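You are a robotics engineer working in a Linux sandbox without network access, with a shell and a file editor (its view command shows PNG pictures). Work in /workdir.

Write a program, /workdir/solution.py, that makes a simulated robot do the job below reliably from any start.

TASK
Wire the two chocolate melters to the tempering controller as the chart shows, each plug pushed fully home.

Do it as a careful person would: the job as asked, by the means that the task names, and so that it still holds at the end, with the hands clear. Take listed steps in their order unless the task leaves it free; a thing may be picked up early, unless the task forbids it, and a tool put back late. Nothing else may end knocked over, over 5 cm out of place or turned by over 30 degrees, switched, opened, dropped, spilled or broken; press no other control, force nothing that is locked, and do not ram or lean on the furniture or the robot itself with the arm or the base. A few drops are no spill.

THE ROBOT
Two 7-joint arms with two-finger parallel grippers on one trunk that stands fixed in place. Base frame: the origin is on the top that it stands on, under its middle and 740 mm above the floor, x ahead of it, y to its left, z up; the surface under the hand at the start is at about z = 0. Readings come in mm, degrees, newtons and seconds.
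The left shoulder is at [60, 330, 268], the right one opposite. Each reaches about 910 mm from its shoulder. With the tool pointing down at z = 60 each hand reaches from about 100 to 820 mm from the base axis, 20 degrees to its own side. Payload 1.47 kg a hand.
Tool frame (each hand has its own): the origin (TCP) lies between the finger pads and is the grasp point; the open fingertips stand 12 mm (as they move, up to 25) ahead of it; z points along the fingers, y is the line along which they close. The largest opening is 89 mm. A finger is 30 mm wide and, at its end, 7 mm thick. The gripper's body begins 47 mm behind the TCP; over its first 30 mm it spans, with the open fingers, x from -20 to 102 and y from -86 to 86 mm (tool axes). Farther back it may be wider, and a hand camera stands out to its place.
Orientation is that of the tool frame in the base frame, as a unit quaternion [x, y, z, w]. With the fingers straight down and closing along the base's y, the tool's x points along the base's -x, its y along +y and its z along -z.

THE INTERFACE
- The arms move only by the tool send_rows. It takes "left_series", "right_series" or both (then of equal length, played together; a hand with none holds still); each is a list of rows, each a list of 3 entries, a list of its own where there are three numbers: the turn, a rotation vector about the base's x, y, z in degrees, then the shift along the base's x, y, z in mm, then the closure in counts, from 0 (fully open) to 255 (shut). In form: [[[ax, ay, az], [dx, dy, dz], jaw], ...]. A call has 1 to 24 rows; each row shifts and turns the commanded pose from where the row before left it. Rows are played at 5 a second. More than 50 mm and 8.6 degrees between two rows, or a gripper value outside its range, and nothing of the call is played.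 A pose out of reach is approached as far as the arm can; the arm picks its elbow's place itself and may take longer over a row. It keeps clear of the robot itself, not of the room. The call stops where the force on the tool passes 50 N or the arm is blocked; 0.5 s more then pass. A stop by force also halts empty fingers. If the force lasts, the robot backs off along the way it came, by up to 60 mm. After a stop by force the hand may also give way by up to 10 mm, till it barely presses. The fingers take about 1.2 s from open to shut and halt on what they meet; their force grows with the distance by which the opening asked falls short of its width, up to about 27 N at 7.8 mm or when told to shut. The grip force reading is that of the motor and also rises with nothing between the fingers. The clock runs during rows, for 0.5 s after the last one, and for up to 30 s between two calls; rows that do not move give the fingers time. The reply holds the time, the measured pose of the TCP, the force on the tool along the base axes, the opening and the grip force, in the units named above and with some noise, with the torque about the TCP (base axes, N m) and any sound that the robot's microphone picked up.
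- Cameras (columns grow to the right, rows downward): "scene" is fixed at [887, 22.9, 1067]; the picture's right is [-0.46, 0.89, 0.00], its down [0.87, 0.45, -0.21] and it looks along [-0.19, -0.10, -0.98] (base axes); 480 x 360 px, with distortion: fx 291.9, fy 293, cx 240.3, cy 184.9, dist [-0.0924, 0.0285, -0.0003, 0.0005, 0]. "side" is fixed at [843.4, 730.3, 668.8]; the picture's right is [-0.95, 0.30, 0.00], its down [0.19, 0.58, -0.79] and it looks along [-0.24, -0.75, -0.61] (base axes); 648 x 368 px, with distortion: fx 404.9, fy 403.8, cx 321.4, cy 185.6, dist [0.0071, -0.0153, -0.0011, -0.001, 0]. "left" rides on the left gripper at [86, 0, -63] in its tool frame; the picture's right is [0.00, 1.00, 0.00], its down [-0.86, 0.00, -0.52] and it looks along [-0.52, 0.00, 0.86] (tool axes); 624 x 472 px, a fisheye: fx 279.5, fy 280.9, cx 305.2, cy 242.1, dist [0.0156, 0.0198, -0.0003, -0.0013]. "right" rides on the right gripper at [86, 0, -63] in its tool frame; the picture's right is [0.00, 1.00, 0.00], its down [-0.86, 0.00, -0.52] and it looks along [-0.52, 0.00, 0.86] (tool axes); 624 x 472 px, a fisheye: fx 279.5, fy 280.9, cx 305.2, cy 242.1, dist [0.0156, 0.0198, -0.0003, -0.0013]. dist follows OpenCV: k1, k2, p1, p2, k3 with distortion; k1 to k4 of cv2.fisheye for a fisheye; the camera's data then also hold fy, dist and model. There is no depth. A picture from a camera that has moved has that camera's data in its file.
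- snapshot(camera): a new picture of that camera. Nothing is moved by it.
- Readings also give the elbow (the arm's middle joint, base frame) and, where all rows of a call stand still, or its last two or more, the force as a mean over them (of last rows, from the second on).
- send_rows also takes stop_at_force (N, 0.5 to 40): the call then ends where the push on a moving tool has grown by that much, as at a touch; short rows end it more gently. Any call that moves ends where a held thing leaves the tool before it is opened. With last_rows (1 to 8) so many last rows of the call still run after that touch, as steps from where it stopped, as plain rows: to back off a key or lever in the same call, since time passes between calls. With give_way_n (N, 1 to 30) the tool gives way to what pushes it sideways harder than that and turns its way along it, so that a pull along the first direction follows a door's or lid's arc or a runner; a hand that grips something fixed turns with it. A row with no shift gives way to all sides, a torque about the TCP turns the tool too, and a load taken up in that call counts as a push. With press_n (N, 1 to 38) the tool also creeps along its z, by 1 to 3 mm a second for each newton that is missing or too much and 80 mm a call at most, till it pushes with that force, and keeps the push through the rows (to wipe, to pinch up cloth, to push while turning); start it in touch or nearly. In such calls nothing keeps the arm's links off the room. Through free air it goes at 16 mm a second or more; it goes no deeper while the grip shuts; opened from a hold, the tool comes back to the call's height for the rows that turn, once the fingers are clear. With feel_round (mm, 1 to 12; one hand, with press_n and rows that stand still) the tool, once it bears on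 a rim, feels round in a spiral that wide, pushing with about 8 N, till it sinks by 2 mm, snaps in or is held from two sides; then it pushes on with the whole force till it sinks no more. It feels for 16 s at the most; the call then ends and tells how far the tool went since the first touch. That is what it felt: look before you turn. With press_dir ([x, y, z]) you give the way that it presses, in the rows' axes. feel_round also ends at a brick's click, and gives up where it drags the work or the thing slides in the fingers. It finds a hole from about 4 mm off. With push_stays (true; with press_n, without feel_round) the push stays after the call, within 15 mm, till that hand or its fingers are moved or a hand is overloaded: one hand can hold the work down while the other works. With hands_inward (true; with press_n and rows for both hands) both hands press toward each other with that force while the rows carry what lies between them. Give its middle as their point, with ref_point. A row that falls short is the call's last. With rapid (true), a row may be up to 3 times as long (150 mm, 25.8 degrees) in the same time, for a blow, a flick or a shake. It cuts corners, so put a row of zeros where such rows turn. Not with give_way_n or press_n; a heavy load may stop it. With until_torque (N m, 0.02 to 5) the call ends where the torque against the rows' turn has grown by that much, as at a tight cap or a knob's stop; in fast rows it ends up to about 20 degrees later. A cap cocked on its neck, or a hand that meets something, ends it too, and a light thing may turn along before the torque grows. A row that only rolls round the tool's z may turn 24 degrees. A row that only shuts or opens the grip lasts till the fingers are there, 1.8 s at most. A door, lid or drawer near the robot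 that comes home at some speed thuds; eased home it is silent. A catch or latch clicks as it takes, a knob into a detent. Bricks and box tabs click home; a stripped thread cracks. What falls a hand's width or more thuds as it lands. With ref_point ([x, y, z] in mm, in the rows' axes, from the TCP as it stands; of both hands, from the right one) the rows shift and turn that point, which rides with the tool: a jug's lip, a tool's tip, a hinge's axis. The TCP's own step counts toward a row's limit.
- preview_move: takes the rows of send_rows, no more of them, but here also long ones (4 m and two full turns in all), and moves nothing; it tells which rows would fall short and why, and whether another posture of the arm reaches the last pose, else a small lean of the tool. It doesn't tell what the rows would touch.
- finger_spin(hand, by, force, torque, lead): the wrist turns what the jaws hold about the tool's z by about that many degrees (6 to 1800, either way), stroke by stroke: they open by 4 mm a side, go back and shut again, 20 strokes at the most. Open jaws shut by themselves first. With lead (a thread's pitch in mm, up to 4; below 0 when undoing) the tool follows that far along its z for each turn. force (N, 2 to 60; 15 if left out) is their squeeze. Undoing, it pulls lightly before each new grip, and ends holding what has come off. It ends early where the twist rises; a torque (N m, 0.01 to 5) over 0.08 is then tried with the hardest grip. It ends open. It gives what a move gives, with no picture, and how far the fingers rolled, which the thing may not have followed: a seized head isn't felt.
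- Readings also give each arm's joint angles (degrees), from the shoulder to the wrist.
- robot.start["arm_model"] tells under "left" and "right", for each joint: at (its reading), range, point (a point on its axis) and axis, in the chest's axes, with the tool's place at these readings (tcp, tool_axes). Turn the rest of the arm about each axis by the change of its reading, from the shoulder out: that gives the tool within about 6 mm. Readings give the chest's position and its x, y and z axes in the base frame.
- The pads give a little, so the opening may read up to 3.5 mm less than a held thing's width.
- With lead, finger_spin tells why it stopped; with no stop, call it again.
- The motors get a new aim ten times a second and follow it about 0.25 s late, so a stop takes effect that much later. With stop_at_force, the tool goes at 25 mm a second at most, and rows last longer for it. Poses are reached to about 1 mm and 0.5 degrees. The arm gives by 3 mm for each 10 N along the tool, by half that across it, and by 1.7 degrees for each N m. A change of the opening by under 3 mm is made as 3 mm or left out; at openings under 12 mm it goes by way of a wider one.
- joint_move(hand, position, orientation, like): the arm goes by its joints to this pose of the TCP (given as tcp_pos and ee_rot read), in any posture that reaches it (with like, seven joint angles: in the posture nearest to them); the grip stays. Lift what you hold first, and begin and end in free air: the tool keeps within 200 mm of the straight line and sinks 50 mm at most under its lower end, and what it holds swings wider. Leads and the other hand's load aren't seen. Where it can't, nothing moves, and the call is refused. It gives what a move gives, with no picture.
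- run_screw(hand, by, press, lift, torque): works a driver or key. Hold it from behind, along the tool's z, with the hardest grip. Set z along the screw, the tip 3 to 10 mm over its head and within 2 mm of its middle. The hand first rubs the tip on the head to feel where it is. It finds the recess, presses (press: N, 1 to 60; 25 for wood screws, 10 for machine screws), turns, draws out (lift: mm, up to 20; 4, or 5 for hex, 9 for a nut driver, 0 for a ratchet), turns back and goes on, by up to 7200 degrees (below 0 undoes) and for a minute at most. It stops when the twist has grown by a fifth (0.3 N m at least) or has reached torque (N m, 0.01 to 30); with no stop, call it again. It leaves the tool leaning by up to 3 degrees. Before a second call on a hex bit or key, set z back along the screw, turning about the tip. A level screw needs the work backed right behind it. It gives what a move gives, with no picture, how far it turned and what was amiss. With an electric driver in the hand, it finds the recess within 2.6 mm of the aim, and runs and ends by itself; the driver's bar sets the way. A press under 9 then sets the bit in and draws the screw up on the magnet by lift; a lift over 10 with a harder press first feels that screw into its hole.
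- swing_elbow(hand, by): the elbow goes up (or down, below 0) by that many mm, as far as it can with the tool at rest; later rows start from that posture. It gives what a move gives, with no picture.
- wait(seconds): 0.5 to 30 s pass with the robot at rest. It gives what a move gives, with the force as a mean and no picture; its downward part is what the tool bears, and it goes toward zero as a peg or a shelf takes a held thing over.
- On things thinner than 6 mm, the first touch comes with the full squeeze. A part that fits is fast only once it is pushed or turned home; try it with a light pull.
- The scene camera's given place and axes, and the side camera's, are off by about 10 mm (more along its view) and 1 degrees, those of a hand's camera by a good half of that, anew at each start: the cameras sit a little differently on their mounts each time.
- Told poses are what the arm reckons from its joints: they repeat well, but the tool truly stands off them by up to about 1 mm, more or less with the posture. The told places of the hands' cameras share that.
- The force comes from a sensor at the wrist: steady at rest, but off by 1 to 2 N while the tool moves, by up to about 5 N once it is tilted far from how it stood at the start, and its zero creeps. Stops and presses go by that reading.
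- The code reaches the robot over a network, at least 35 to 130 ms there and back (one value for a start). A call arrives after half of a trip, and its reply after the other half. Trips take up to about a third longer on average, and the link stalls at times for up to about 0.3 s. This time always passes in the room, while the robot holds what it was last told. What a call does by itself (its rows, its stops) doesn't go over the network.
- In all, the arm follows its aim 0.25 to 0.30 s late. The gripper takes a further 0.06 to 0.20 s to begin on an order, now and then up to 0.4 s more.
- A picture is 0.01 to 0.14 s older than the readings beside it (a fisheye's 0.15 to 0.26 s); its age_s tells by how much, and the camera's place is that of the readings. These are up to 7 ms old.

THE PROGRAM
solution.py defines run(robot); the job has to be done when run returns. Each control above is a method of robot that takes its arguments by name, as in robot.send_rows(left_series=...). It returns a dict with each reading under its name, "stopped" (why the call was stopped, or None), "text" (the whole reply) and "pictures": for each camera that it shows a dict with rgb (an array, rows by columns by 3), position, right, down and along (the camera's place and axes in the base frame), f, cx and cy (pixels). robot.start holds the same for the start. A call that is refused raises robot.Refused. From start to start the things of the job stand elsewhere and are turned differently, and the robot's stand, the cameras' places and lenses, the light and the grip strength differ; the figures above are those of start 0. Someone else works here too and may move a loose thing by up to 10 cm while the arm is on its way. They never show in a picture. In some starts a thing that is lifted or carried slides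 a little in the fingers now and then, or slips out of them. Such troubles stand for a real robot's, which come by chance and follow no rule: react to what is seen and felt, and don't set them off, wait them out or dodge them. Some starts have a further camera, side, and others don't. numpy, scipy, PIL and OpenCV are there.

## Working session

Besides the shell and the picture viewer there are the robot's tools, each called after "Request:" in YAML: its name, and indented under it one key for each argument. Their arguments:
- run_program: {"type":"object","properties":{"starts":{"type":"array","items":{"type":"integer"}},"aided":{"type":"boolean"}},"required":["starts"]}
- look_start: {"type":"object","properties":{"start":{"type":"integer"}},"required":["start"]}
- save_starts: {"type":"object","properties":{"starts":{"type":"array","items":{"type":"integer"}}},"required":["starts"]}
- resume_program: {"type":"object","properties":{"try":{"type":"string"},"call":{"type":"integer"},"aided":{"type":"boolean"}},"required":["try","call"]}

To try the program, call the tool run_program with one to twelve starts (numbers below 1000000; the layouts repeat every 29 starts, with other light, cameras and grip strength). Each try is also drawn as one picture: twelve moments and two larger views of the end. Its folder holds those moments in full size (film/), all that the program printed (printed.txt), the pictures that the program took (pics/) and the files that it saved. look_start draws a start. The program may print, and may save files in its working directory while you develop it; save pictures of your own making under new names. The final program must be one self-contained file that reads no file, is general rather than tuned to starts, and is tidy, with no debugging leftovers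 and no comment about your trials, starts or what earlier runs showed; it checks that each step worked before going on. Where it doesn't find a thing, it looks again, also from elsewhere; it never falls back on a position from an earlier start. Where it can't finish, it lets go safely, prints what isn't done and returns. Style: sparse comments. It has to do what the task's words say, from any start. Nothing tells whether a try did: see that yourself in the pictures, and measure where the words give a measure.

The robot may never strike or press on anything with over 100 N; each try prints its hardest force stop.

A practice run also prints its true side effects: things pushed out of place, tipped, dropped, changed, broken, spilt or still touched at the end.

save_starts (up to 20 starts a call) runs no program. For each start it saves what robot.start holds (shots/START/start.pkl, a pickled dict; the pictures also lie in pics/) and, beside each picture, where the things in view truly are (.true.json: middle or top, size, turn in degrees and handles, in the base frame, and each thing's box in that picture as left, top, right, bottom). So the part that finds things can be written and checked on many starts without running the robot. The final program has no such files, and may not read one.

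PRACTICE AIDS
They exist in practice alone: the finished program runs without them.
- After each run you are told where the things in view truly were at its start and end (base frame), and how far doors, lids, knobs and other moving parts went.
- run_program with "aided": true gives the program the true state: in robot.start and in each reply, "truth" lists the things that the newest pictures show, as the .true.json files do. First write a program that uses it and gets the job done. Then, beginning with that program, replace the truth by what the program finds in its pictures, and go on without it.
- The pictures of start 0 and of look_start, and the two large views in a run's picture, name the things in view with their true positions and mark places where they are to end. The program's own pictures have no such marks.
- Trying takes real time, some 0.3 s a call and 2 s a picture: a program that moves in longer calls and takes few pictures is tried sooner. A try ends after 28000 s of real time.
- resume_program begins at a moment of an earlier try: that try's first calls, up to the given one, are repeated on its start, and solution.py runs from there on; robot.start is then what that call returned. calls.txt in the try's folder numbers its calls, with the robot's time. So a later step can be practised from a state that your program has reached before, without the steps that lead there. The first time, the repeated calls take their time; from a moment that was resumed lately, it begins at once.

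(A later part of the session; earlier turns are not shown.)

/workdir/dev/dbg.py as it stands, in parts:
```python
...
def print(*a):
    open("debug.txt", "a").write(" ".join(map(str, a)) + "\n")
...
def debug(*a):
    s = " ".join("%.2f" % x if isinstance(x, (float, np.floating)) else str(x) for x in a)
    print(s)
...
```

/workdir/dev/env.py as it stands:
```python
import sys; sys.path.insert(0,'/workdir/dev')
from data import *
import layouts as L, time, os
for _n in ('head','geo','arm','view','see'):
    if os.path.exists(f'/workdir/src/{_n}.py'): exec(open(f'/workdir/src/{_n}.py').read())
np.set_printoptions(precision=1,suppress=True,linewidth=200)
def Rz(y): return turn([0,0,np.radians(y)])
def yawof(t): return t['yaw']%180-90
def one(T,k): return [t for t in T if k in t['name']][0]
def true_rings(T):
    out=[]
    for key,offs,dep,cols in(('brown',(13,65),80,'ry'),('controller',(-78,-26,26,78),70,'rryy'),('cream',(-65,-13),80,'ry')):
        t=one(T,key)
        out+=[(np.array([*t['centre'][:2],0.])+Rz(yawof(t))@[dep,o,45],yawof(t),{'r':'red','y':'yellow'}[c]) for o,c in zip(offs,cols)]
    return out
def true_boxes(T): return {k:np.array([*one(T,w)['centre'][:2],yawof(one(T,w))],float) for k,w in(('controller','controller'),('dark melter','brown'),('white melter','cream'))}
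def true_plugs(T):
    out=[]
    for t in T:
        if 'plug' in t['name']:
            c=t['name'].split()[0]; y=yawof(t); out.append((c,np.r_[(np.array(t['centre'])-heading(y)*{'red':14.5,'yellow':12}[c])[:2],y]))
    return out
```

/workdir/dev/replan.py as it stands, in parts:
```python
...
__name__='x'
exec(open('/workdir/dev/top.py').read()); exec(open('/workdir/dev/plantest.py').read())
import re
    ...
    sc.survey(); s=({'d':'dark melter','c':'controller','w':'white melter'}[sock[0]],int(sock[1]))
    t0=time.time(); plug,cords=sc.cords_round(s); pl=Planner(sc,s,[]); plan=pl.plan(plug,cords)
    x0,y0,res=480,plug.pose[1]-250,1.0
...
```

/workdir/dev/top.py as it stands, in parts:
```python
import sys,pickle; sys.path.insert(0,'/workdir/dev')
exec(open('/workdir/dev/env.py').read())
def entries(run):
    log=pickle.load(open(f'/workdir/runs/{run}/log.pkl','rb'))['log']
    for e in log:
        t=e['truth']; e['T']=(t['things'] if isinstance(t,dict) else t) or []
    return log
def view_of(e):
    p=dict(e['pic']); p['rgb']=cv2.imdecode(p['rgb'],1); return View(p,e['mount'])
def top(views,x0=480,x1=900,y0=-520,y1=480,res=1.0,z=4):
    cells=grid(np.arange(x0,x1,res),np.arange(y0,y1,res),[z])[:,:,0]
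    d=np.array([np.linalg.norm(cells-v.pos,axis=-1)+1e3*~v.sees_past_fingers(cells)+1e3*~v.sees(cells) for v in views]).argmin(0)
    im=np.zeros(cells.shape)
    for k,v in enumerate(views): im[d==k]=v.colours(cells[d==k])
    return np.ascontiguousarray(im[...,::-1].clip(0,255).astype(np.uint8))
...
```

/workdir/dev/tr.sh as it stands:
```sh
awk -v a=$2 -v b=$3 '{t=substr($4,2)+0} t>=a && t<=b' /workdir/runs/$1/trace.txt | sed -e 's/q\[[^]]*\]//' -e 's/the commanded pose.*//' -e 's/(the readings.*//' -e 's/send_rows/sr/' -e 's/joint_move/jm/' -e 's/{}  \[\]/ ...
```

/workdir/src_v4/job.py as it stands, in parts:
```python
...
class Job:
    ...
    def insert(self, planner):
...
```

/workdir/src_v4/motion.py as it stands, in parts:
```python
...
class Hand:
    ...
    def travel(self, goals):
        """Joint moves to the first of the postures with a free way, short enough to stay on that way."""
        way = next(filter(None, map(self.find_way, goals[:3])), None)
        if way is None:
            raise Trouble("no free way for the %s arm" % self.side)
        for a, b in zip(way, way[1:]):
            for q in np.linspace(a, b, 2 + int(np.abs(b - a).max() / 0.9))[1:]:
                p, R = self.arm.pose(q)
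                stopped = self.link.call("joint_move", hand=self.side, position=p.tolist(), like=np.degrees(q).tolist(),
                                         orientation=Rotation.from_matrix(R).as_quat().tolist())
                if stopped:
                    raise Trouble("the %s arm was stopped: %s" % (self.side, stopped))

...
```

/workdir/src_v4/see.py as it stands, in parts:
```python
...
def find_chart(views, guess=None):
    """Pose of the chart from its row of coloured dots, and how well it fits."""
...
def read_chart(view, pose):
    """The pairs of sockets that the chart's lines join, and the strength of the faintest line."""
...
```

```bash
cd /workdir; bash dev/tr.sh 022_start1027 428 442 200; bash dev/tr.sh 022_start1030 903 914 200; bash dev/tr.sh 022_start1032 820 830 200; bash dev/tr.sh 022_start1032 1065 1120 200;  grep -vE "^   way|sorted|hover" runs/022_start1032/debug.txt | cut -c1-180 | sed -n 4,150p
```

```text
220 jm right t429 [373 -119.2 191.5] F[-0.1 0.4 0.3] w0.0  
221 sr right t432 [373 -120.0 149.5] F[0.1 0.3 0.4] w0.0  {'saf': 8}  []
222 sr right t433 [373 -119.9 149.7] F[0.0 0.2 0.5] w0.0  
223 sr right t435 [372 -118.4 131.0] F[-0.2 0.2 1.0] w0.0  {'saf': 4} stopped in row 10 (right hand): passed its limit at 50 N 
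224 sr right t436 [372 -118.4 131.0] F[0.1 1.3 12.9] w0.0  
225 sr right t437 [372 -118.6 131.1] F[-2.0 3.9 25.1] w0.0  
226 sr right t438 [372 -118.5 131.1] F[-0.7 -0.4 30.3] w0.0  
227 sr left t439 [529 -94.2 64.5] F[-0.9 0.3 -0.9] w14.7  
228 sr left t441 [517 -94.9 64.2] F[-1.9 -0.2 -0.8] w14.7  {'saf': 3} stopped in row 6 (left hand): changed; 

465 jm right t903 [407 136.2 188.5] F[0.3 0.0 -0.1] w0.0  
466 sr right t905 [407 136.1 146.8] F[0.5 0.1 -0.2] w0.0  {'saf': 8}  []
467 sr right t906 [407 136.0 147.0] F[0.7 0.1 -0.5] w0.0  
468 sr right t909 [407 136.2 127.6] F[0.4 -0.4 1.1] w0.0  {'saf': 4} stopped in row 10 (right hand): passed its limit at 50 N 
469 sr right t910 [407 134.5 126.9] F[0.5 -1.2 11.3] w0.4  
470 sr right t911 [407 133.8 126.4] F[0.3 -0.6 21.0] w1.6  
471 sr right t912 [407 133.4 126.1] F[0.5 -2.1 30.5] w2.7  
472 sr left t913 [567 147.5 66.2] F[0.5 0.0 -0.6] w12.5  

437 sr right t821 [434 10.9 149.5] F[0.2 -0.3 -0.4] w0.0  {'saf': 8}  []
438 sr right t822 [434 10.7 149.9] F[0.4 -0.4 -0.4] w0.0  
439 sr right t825 [433 9.8 131.2] F[-0.1 0.2 0.8] w0.0  {'saf': 4} stopped in row 11 (right hand): passed its limit at 50 N 
440 sr right t826 [433 9.7 131.3] F[0.5 -0.2 10.7] w0.0  
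441 sr right t827 [433 9.4 131.4] F[-0.9 -0.4 22.4] w0.0  
442 sr right t828 [431 9.4 131.2] F[-1.1 -0.2 31.0] w0.0  
443 sr left t830 [593 59.8 66.3] F[0.1 -0.6 0.2] w11.9  

547 jm right t1076 [539 -400.2 330.1] F[0.8 -0.2 -0.1] w0.0  
548 sr left t1076 [608 177.7 189.6] F[0.3 -0.2 1.1] w24.5  
549 jm left t1078 [685 182.7 107.9] F[0.3 -0.5 1.1] w24.5  
550 sr left t1080 [685 181.4 105.6] F[0.5 -0.5 0.9] w24.5  {'saf': 8}  []
553 sr left t1084 [684 181.1 59.3] F[0.1 -0.2 0.9] w24.5  {'saf': 8}  []
554 sr left t1086 [682 181.7 27.7] F[0.4 -0.6 0.9] w24.5  {'saf': 6}  []
555 sr left t1088 [682 182.0 26.9] F[0.3 -0.4 1.0] w12.2  
556 sr left t1089 [682 182.0 26.9] F[0.4 -0.3 1.1] w12.2  
557 sr left t1092 [682 181.7 89.5] F[0.6 -0.7 0.7] w12.2  {'saf': 5}  []
558 sr left t1097 [668 287.2 87.5] F[0.6 -0.3 0.8] w12.2  {'saf': 5}  []
559 sr left t1100 [669 286.9 27.9] F[0.6 -0.5 0.9] w12.2  {'saf': 4}  []
560 sr left t1101 [669 287.2 27.4] F[0.6 -0.6 1.0] w24.5  
561 sr left t1102 [669 287.4 34.4] F[-0.1 -0.1 2.6] w24.5  
562 sr left t1110 [669 288.0 214.4] F[0.3 -0.4 0.6] w24.1  {'saf': 4}  []
563 jm left t1112 [664 278.6 235.1] F[0.7 -0.5 0.9] w24.1  {}  ['heard: thud']
564 jm left t1113 [660 269.2 254.9] F[0.2 0.0 0.5] w24.1  
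567 jm right t1116 [659 -209.6 254.8] F[0.7 -0.1 -0.1] w0.0  

survey call 61 views 2 home 0 entered 0 real 154 cpu 16
    d0 [ 595. -250.   -3.] | c0 [ 608. -100.   -3.] | w0 [623. -11.  17.] | c1 [ 668. -154.   19.] | d1 [645.  50.   6.] | c2 [629. 200.   6.] | w1 [666. 280.  29.] | c3 [740. 150.
== ('white melter', 0) 84.80
  grip right 23 3 0 30 gap 26 meets 0 [623. -11.  17.] socket cpu 17
  slide [0. 0.] 0.00 0.00 2
  hold 46.00 117.00 0.00
  touch 10.27 9.50
  felt 5.01 [ 5.  -0.1  0.8]
  pushed True 16.12 -0.91 [15.1 -8.1  4.7] [-7.   1.8 32.3]
survey call 105 views 2 home 1 entered 1 real 327 cpu 23
    d0 [ 595. -249.   -4.] | c0 [608. -99.  -3.] | c1 [ 677. -149.   62.] | d1 [645.  50.   6.] | c2 [629. 201.   6.] | w1 [665. 280.  29.] | c3 [740. 150.  30.]
== ('controller', 1) 175.80
  grip right 23 3 0 0 gap 39 meets 0 [ 677. -149.   62.] socket cpu 26
  slide [-30.   0.] 7.61 0.00 2
  hold 35.00 54.00 2.00
  touch 7.97 9.50
  felt 4.37 [ 4.4 -0.9  1.1]
  pushed True 23.76 -2.95 [24.  -2.9  6.4] [-13.7   0.3  35.1]
survey call 159 views 2 home 2 entered 2 real 527 cpu 29
    d0 [ 595. -250.   -2.] | c0 [ 608. -100.   -3.] | d1 [645.  50.   6.] | c2 [630. 199.   7.] | w1 [666. 280.  30.] | c3 [741. 150.  30.]
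== ('controller', 0) 277.80
  grip right 23 3 0 0 gap 38 meets 0 [ 608. -100.   -3.] socket cpu 31
  slide [0. 0.] 0.00 0.00 2
  hold 37.00 53.00 3.92
  touch 7.68 9.50
  felt -0.55 [-0.5 -2.4 -1.1]
  pushed True 12.65 -4.45 [12.9 -3.4  0.9] [-4.7 -1.9 30.2]
  box moved controller [481.   31.2   3.8] [478.6  29.5   2. ]
survey call 203 views 2 home 3 entered 3 real 693 cpu 34
    d0 [ 596. -252.   16.] | d1 [645.  51.   7.] | c2 [629. 200.   6.] | w1 [665. 280.  30.] | c3 [740. 150.  30.]
== ('dark melter', 0) 366.10
  grip right 23 10 0 0 gap 27 meets 0 [ 596. -252.   16.] socket cpu 37
  slide [0. 0.] 0.00 0.00 2
  hold 27.00 27.00 1.00
  touch 6.43 9.50
  felt 3.80 [3.8 1.8 0.4]
  pushed True 14.28 -1.04 [14.2  1.6  3.6] [-6.  0. 33.]
survey call 250 views 2 home 4 entered 4 real 859 cpu 39
    d1 [645.  50.   7.] | c2 [629. 200.   6.] | w1 [666. 280.  29.] | c3 [740. 150.  30.]
== ('dark melter', 1) 455.40
  grip right 14 -8 20 0.0 gap 16 meets 0 [644.  51.   6.] [ 632. -129.   31.] cpu 57
  slide [0. 0.] 0.00 0.00 2
  box moved white melter [504.8 269.2  -8.4] [503.9 267.7  -8.7]
survey call 277 views 2 home 4 entered 4 real 1027 cpu 59
    d1 [ 615. -135.   19.] | c2 [628. 207. -23.] | w1 [666. 279.  30.] | c3 [719. 101.  34.]
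== ('dark melter', 1) 526.30
  grip right 23 3 0 0 gap 21 meets 0 [ 615. -135.   19.] socket cpu 61
  slide [0. 0.] 0.00 0.00 2
  hold 25.00 25.00 1.00
  touch 13.41 14.00
  felt 5.32 [5.3 1.9 0.3]
  pushed True 17.95 -0.94 [17.9  1.3  5.5] [-8.6 -1.3 32.8]
survey call 333 views 2 home 5 entered 5 real 1201 cpu 64
    c2 [631. 209. -36.] | w1 [666. 279.  30.] | c3 [711.  91.  35.]
== ('controller', 2) 617.60
  grip left 14 3 0 0.0 gap 57 meets 31 [630. 209. -36.] DRAG [   0. -100.    0.] cpu 73
  dragging 12.20 [641.8 200.2  28.3]
  caught [641.6 101.7 116.2] [-0.2  0.3 -0.5]
survey call 385 views 8 home 5 entered 5 real 1407 cpu 87
    c2 [620. 111.  -9.] | w1 [663. 284.  11.] | c3 [655.  37.  39.]
== ('controller', 2) 716.00
  grip left -3 3 0 0.0 gap 58 meets 0 [620. 113. -11.] [589.  80.  27.] cpu 98
  slide [  0. -15.] 50.91 0.00 2
survey call 415 views 2 home 5 entered 5 real 1515 cpu 100
    c2 [591.  79.   5.] | w1 [663. 284.   9.] | c3 [660.  39.  33.]
== ('controller', 2) 777.50
  grip left 23 3 0 0 gap 22 meets 0 [590.  80.   5.] socket cpu 104
  slide [0. 0.] 0.00 0.00 2
  hold 37.00 56.00 3.92
  !! send_rows right 825.1 stopped in row 11 (right hand): the force on the tool passed its limit at 50 N (the readings are from after the stop); the commanded pose is now the meas
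  touch 11.38 14.00
  felt 2.42 [2.4 2.1 1.2]
  pushed True 10.76 -1.78 [10.6  4.8  6.3] [-4.4  1.2 28.6]
survey call 464 views 2 home 6 entered 6 real 1668 cpu 105
    w1 [663. 284.   7.] | c3 [656.  37.  36.]
== ('white melter', 1) 865.60
  grip left 23 3 0 0 gap 25 meets 0 [663. 284.   7.] socket cpu 107
  slide [0. 0.] 0.00 0.00 2
  hold 34.00 37.00 2.00
  touch 13.71 14.00
  felt 5.76 [5.8 1.5 0.6]
  pushed True 12.13 0.62 [12.2 -0.5  4.9] [-5.6  1.2 32.9]
survey call 512 views 2 home 7 entered 7 real 1794 cpu 108
    c3 [656.  37.  36.]
== ('controller', 3) 952.70
  grip left 14 3 0 0.0 gap 7 meets 2 [655.  38.  36.] [683. 175.  38.] cpu 153
  slide [0. 0.] 4.66 4.66 2
survey call 542 views 2 home 7 entered 7 real 1965 cpu 154
    c3 [668. 184. -12.] BADerr [  2.   1.   3. -12.]
== ('controller', 3) 1040.50
  grip left 14 3 0 0.0 gap 62 meets 0 [668. 184.  -8.] [669. 288.  27.] cpu 184
  slide [0. 0.] 0.00 0.00 2
  !! joint_move left 1111.5 None ['heard: thud']
survey call 569 views 2 home 7 entered 7 real 2122 cpu 185
    c3 [674. 249. -28.]
== ('controller', 3) 1116.80
  grip left 14 3 0 0.0 gap 61 meets 0 [674. 249. -28.] [605.  92.  27.] cpu 189
  slide [0. 0.] 0.00 0.00 2
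survey call 598 views 2 home 7 entered 7 real 2240 cpu 190
    c3 [596.  82.  65.]
== ('controller', 3) 1173.80
  grip left 14 18 -20 0.0 gap 55 meets 0 [595.  82.  64.] [605.  92.  33.] cpu 223
  slide [0. 0.] 20.59 20.59 2
survey call 624 views 2 home 7 entered 7 real 2415 cpu 226
    c3 [600.  86.  60.]
== ('controller', 3) 1252.20
  grip left 14 3 -20 0.0 gap 56 meets 0 [599.  87.  60.] [605.  92.  27.] cpu 256
  slide [0. 0.] 14.78 14.78 2
survey call 650 views 2 home 7 entered 7 real 2581 cpu 259
    c3 [592.  83.  58.]
== ('controller', 3) 1332.80
  grip left 14 18 -20 0.0 gap 58 meets 0 [591.  84.  56.] [669. 288.  30.] cpu 289
  slide [0. 0.] 13.96 13.96 2
survey call 677 views 2 home 7 entered 7 real 2774 cpu 290
    c3 [654. 288. -11.]
== ('controller', 3) 1419.80
  grip left 14 3 0 0.0 gap 62 meets 0 [654. 288. -11.] [605.  92.  27.] cpu 298
  slide [0. 0.] 0.00 0.00 2
survey call 699 views 2 home 7 entered 7 real 2907 cpu 301
    c3 [596.  82.  66.]
== ('controller', 3) 1472.40
  grip left 14 18 -20 0.0 gap 55 meets 0 [596.  83.  66.] [669. 288.  30.] cpu 340
  slide [0. 0.] 16.39 16.39 2
survey call 726 views 2 home 7 entered 7 real 3119 cpu 341
    c3 [651. 287.  -8.]
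== ('controller', 3) 1560.10
  grip left 14 3 0 0.0 gap 63 meets 0 [651. 287.  -8.] [605.  92.  27.] cpu 348
  slide [0. 0.] 0.00 0.00 2
survey call 748 views 2 home 7 entered 7 real 3257 cpu 351
    c3 [597.  80.  69.]
== ('controller', 3) 1612.20
  grip left 26 -30 140 0.0 gap 63 meets 0 [597.  81.  70.] [673. 299.  30.] cpu 390
  slide [15.  0.] 26.58 15.73 2
survey call 781 views 2 home 7 entered 7 real 3488 cpu 391
    c3 [647. 288.  -5.]
== ('controller', 3) 1705.60
  grip left 14 3 0 0.0 gap 62 meets 0 [647. 288.  -5.] [605.  92.  27.] cpu 393
  slide [0. 0.] 0.82 0.82 2
survey call 803 views 2 home 7 entered 7 real 3653 cpu 395
    c3 [597.  80.  75.]
== ('controller', 3) 1752.20
  grip left 74.0 3 0 0.0 gap 63 meets 1 [597.  81.  75.] DRAG [61. 35.  0.] cpu 400
  dragging 2.00 [635.2 111.1  27.5]
survey call 830 views 2 home 7 entered 7 real 3771 cpu 400
    c3 [648. 127.  70.]
== ('controller', 3) 1801.80
  grip left -3 3 0 0.0 gap 64 meets 1 [648. 127.  71.] [608.  92.  27.] cpu 404
```

```bash
cd /workdir/tmp; export OMP_NUM_THREADS=1 OPENBLAS_NUM_THREADS=1; rm -f m.png; cat ../dev/shows.py; python3 ../dev/shows.py 022_start1032 | tr '\n' ' ' | tail -c 1500
```

```text
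import sys,pickle,cv2,numpy as np
# usage: shows.py run | shows.py cols scale crop run:call,call run:call
def L(run): return pickle.load(open(f'/workdir/runs/{run}/log.pkl','rb'))['log']
if len(sys.argv)==2: print(' '.join('%d%s'%(e['call'],e['side'][0]) for e in L(sys.argv[1]))); sys.exit()
cols=int(sys.argv[1]); scale=float(sys.argv[2]); crop=[int(v) for v in sys.argv[3].split(',')] if ',' in sys.argv[3] else None
ims=[]
for a in sys.argv[4:]:
  run,calls=a.split(':'); log=L(run)
  for c in map(int,calls.split(',')):
    e=min(log,key=lambda e:abs(e['call']-c)); im=cv2.imdecode(e['pic']['rgb'],1)[...,::-1].copy()
    if crop: im=im[crop[1]:crop[3],crop[0]:crop[2]]
    im=cv2.resize(im,None,fx=scale,fy=scale,interpolation=cv2.INTER_CUBIC)
    cv2.putText(im,'%s %d %s'%(run[9:],e['call'],e['side']),(4,16),0,0.5,(0,255,0),1); ims.append(im)
while len(ims)%cols: ims.append(ims[0]*0)
cv2.imwrite('/workdir/tmp/m.png',np.vstack([np.hstack(ims[k:k+cols]) for k in range(0,len(ims),cols)]))
8l 14r 17l 20r 26l 29l 33l 38l 43r 46r 50r 53r 58l 61r 67r 102l 105r 109r 116r 156l 159r 165r 200l 203r 209r 247l 250r 254l 261r 274l 277r 281r 289r 330l 333r 337l 346l 363l 366r 369r 373l 376l 379r 382r 385l 389l 397l 412l 415r 419l 425l 461l 464r 473l 509l 512r 517l 526l 539l 542r 546l 552l 566l 569r 573l 582l 595l 598r 602l 608l 621l 624r 628l 634l 647l 650r 654l 660l 674l 677r 683l 696l 699r 703l 709l 723l 726r 732l 745l 748r 752l 761l 778l 781r 787l 800l 803r 807l 827l 830r 834l 841l 856l 859r 863l 871l 905l 908r 
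```

```bash
cd /workdir/tmp; export OMP_NUM_THREADS=1 OPENBLAS_NUM_THREADS=1; rm -f m.png; python3 ../dev/shows.py 3 1.3 130,20,500,300 022_start1032:509,539,546,566,595,674,683,723,856
```

```text
(no output)
```

View /workdir/tmp/m.png

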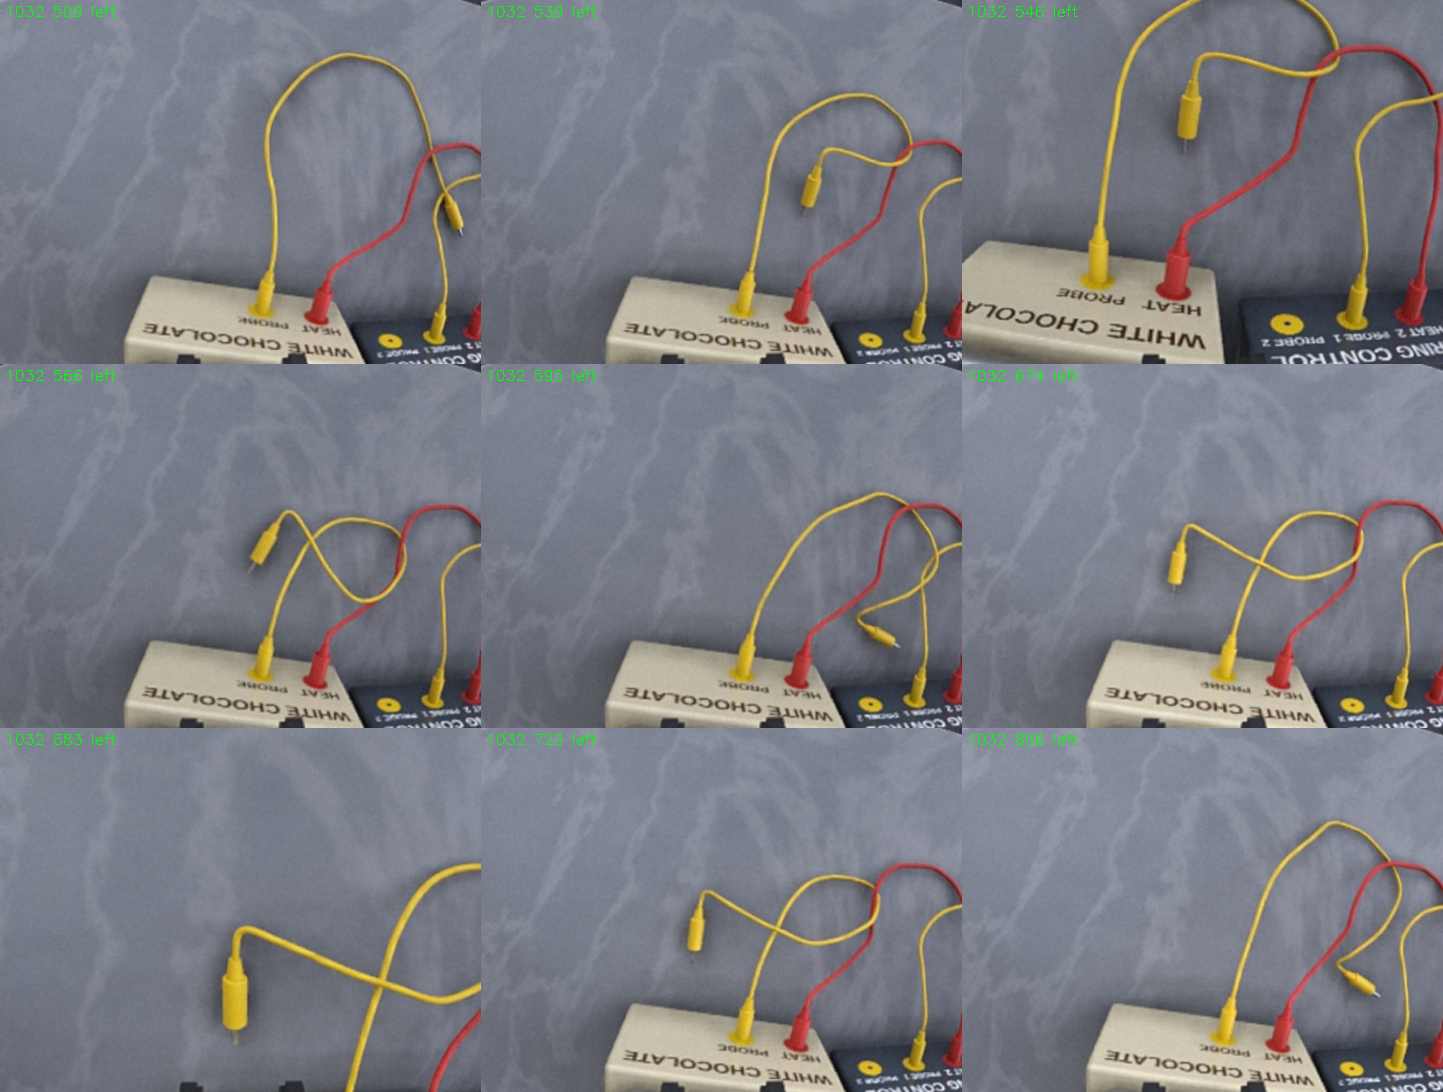

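```bash
cd /workdir/tmp; export OMP_NUM_THREADS=1 OPENBLAS_NUM_THREADS=1; sed -i "s/t0=time.time(); plug,cords=sc.cords_round(s); pl=Planner(sc,s,\[\]); plan=pl.plan(plug,cords)/t0=time.time(); plug,cords=sc.cords_round(s); pl=Planner(sc,s,[]); d=pl.insertion(plug,cords); print('direct',d and (d.grip.hand.side,d.grip.back,d.grip.lean,d.grip.roll,d.gap),[int(Grip(j.hands[0],b).meets(cords,plug).sum()) for b in (18,23,29)]); plan=pl.plan(plug,cords)/" ../dev/replan.py; rm -f m.png; python3 ../dev/replan.py 022_start1032:509,512,517:c3 022_start1032:539,542,546:c3 022_start1032:674,677:c3 2>&1 | grep -v sorted; grep -vE "^   way|sorted|hover" ../runs/022_start1032/debug.txt | cut -c1-180 | tail -14
```

```text
direct None [10, 17, 32]
022_start1032:509,512,517:c3 [655.  38.  36.] 42 left 14 3 0 gap 11 meets 2 False [ 13. 137.  11.] 35s
direct ('left', 23, 3, -15, np.float64(12.336537069782466)) [0, 0, 0]
022_start1032:539,542,546:c3 [668. 184.  -8.] 42 left 23 3 0 gap 12 meets 0 False None 40s
direct ('left', 23, 3, -15, np.float64(12.867635305185715)) [0, 0, 0]
022_start1032:674,677:c3 [654. 288. -11.] 42 left 14 3 0 gap 62 meets 0 False [ -62. -194.    0.] 6s
  grip left -3 3 0 0.0 gap 64 meets 1 [648. 127.  71.] [608.  92.  27.] cpu 404
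  slide [-45.  15.] 21.11 10.26 2
survey call 859 views 2 home 7 entered 7 real 3900 cpu 404
    c3 [614.  88.  62.]
== ('controller', 3) 1857.50
  grip left 23 3 0 -15 gap 24 meets 0 [613.  88.  61.] socket cpu 406
  slide [0. 0.] 8.53 8.53 2
  hold 25.00 41.00 7.83
  touch 13.52 14.00
  felt 5.06 [5.1 1.5 0.3]
  pushed True 12.65 -0.54 [12.5  4.4  5.1] [-6.  -0.6 33.3]
survey call 908 views 2 home 8 entered 8 real 4111 cpu 407
    
END home 8 tries 24 failed 2 calls 908 t 1944.6 real 4111
```

```bash
cd /workdir/tmp; export OMP_NUM_THREADS=1 OPENBLAS_NUM_THREADS=1; cat ../dev/top.py | head -20; cat > c1.py <<'EOF'
import sys; sys.path.insert(0,'/workdir/dev')
__name__='x'
exec(open('/workdir/dev/top.py').read())
import glob
for d in sorted(glob.glob('/workdir/runs/02[012]_*')):
    run=d.split('/')[-1]; log=entries(run)
    line=[l for l in open(d+'/debug.txt') if l.startswith('chart')][0]; chart=np.array(line[7:line.index(']')].split(),float)
    mounts={e['side']:e['mount'] for e in log}
    out=[]
    for e in log[:4]:
        if e['pic']['position'][2]>380:
            v=view_of(dict(e,mount=mounts[e['side']])); c,s=find_chart([v],chart); w,cl=read_chart(v,c)
            out.append('%s fit %.2f clear %.2f %s'%(e['side'][0],s,cl,''.join(str(b[1]) for a,b in w)))
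    print(run[9:],' | '.join(out),flush=True)
EOF
python3 c1.py
```

```text
import sys,pickle; sys.path.insert(0,'/workdir/dev')
exec(open('/workdir/dev/env.py').read())
def entries(run):
    log=pickle.load(open(f'/workdir/runs/{run}/log.pkl','rb'))['log']
    for e in log:
        t=e['truth']; e['T']=(t['things'] if isinstance(t,dict) else t) or []
    return log
def view_of(e):
    p=dict(e['pic']); p['rgb']=cv2.imdecode(p['rgb'],1); return View(p,e['mount'])
def top(views,x0=480,x1=900,y0=-520,y1=480,res=1.0,z=4):
    cells=grid(np.arange(x0,x1,res),np.arange(y0,y1,res),[z])[:,:,0]
    d=np.array([np.linalg.norm(cells-v.pos,axis=-1)+1e3*~v.sees_past_fingers(cells)+1e3*~v.sees(cells) for v in views]).argmin(0)
    im=np.zeros(cells.shape)
    for k,v in enumerate(views): im[d==k]=v.colours(cells[d==k])
    return np.ascontiguousarray(im[...,::-1].clip(0,255).astype(np.uint8))
if __name__=='__main__':
    ims=[]
    for a in sys.argv[2:]:
        run,calls=a.split(':'); log=entries(run)
        vs=[view_of(min(log,key=lambda e:abs(e['call']-int(c)))) for c in calls.split(',')]
1016 
1017 
1019 
1020 
1021 
1024 
1026 
1031 
1015 
1018 
1020 
1022 
1023 
1025 
1039 
1041 
1027 
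1028 
1029 
1030 
1032 
1033 
1034 
1035 
1036 
1037 
1038 
1042 
```

```bash
cd /workdir/tmp; export OMP_NUM_THREADS=1 OPENBLAS_NUM_THREADS=1; sed -i "s/for e in log\[:4\]:/for e in log[:2]:/; s/if e\['pic'\]\['position'\]\[2\]>380:/if True:/" c1.py; python3 c1.py; rm -f m.png; python3 ../dev/shows.py 4 0.62 - 022_start1028:8,14 022_start1038:8,14 022_start1029:8,14 022_start1035:8,14
```

```text
1016 l fit 0.25 clear 0.14 0123 | r fit 0.30 clear 0.13 0123
1017 l fit 0.21 clear 0.07 0123 | r fit 0.28 clear 0.04 0123
1019 l fit 0.29 clear 0.13 0123 | r fit 0.28 clear 0.13 0123
1020 l fit 0.25 clear 0.11 0123 | r fit 0.32 clear 0.19 0123
1021 l fit 0.30 clear 0.17 0123 | r fit 0.34 clear 0.16 0123
1024 l fit 0.31 clear 0.20 0123 | r fit 0.29 clear 0.12 0123
1026 l fit 0.31 clear 0.24 0123 | r fit 0.34 clear 0.16 0123
1031 l fit 0.21 clear 0.09 0123 | r fit 0.36 clear 0.22 0123
1015 l fit 0.25 clear 0.10 0123 | r fit 0.33 clear 0.18 0123
1018 l fit 0.14 clear 0.01 0123 | r fit 0.37 clear 0.28 0123
1020 l fit 0.25 clear 0.11 0123 | r fit 0.32 clear 0.19 0123
1022 l fit 0.21 clear 0.05 0123 | r fit 0.33 clear 0.14 0123
1023 l fit 0.19 clear 0.00 0123 | r fit 0.33 clear 0.12 0123
1025 l fit 0.28 clear 0.15 0123 | r fit 0.30 clear 0.09 0123
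1039 l fit 0.12 clear 0.00 0123 | r fit 0.36 clear 0.27 0123
1041 l fit 0.20 clear 0.11 0123 | r fit 0.30 clear 0.18 0123
1027 l fit 0.27 clear 0.13 0123 | r fit 0.35 clear 0.23 0123
1028 l fit 0.28 clear 0.09 0123 | r fit 0.29 clear 0.11 0123
1029 l fit 0.25 clear 0.10 0123 | r fit 0.34 clear 0.21 0123
1030 l fit 0.21 clear 0.14 0123 | r fit 0.30 clear 0.14 0123
1032 l fit 0.23 clear 0.10 0123 | r fit 0.33 clear 0.18 0123
1033 l fit 0.29 clear 0.16 0123 | r fit 0.33 clear 0.17 0123
1034 l fit 0.26 clear 0.11 0123 | r fit 0.33 clear 0.17 0123
1035 l fit 0.33 clear 0.26 0123 | r fit 0.16 clear 0.01 0123
1036 l fit 0.27 clear 0.17 0123 | r fit 0.33 clear 0.15 0123
1037 l fit 0.27 clear 0.15 0123 | r fit 0.32 clear 0.19 0123
1038 l fit 0.22 clear 0.04 0123 | r fit 0.28 clear 0.09 0123
1042 l fit 0.22 clear 0.05 0123 | r fit 0.32 clear 0.19 0123
```

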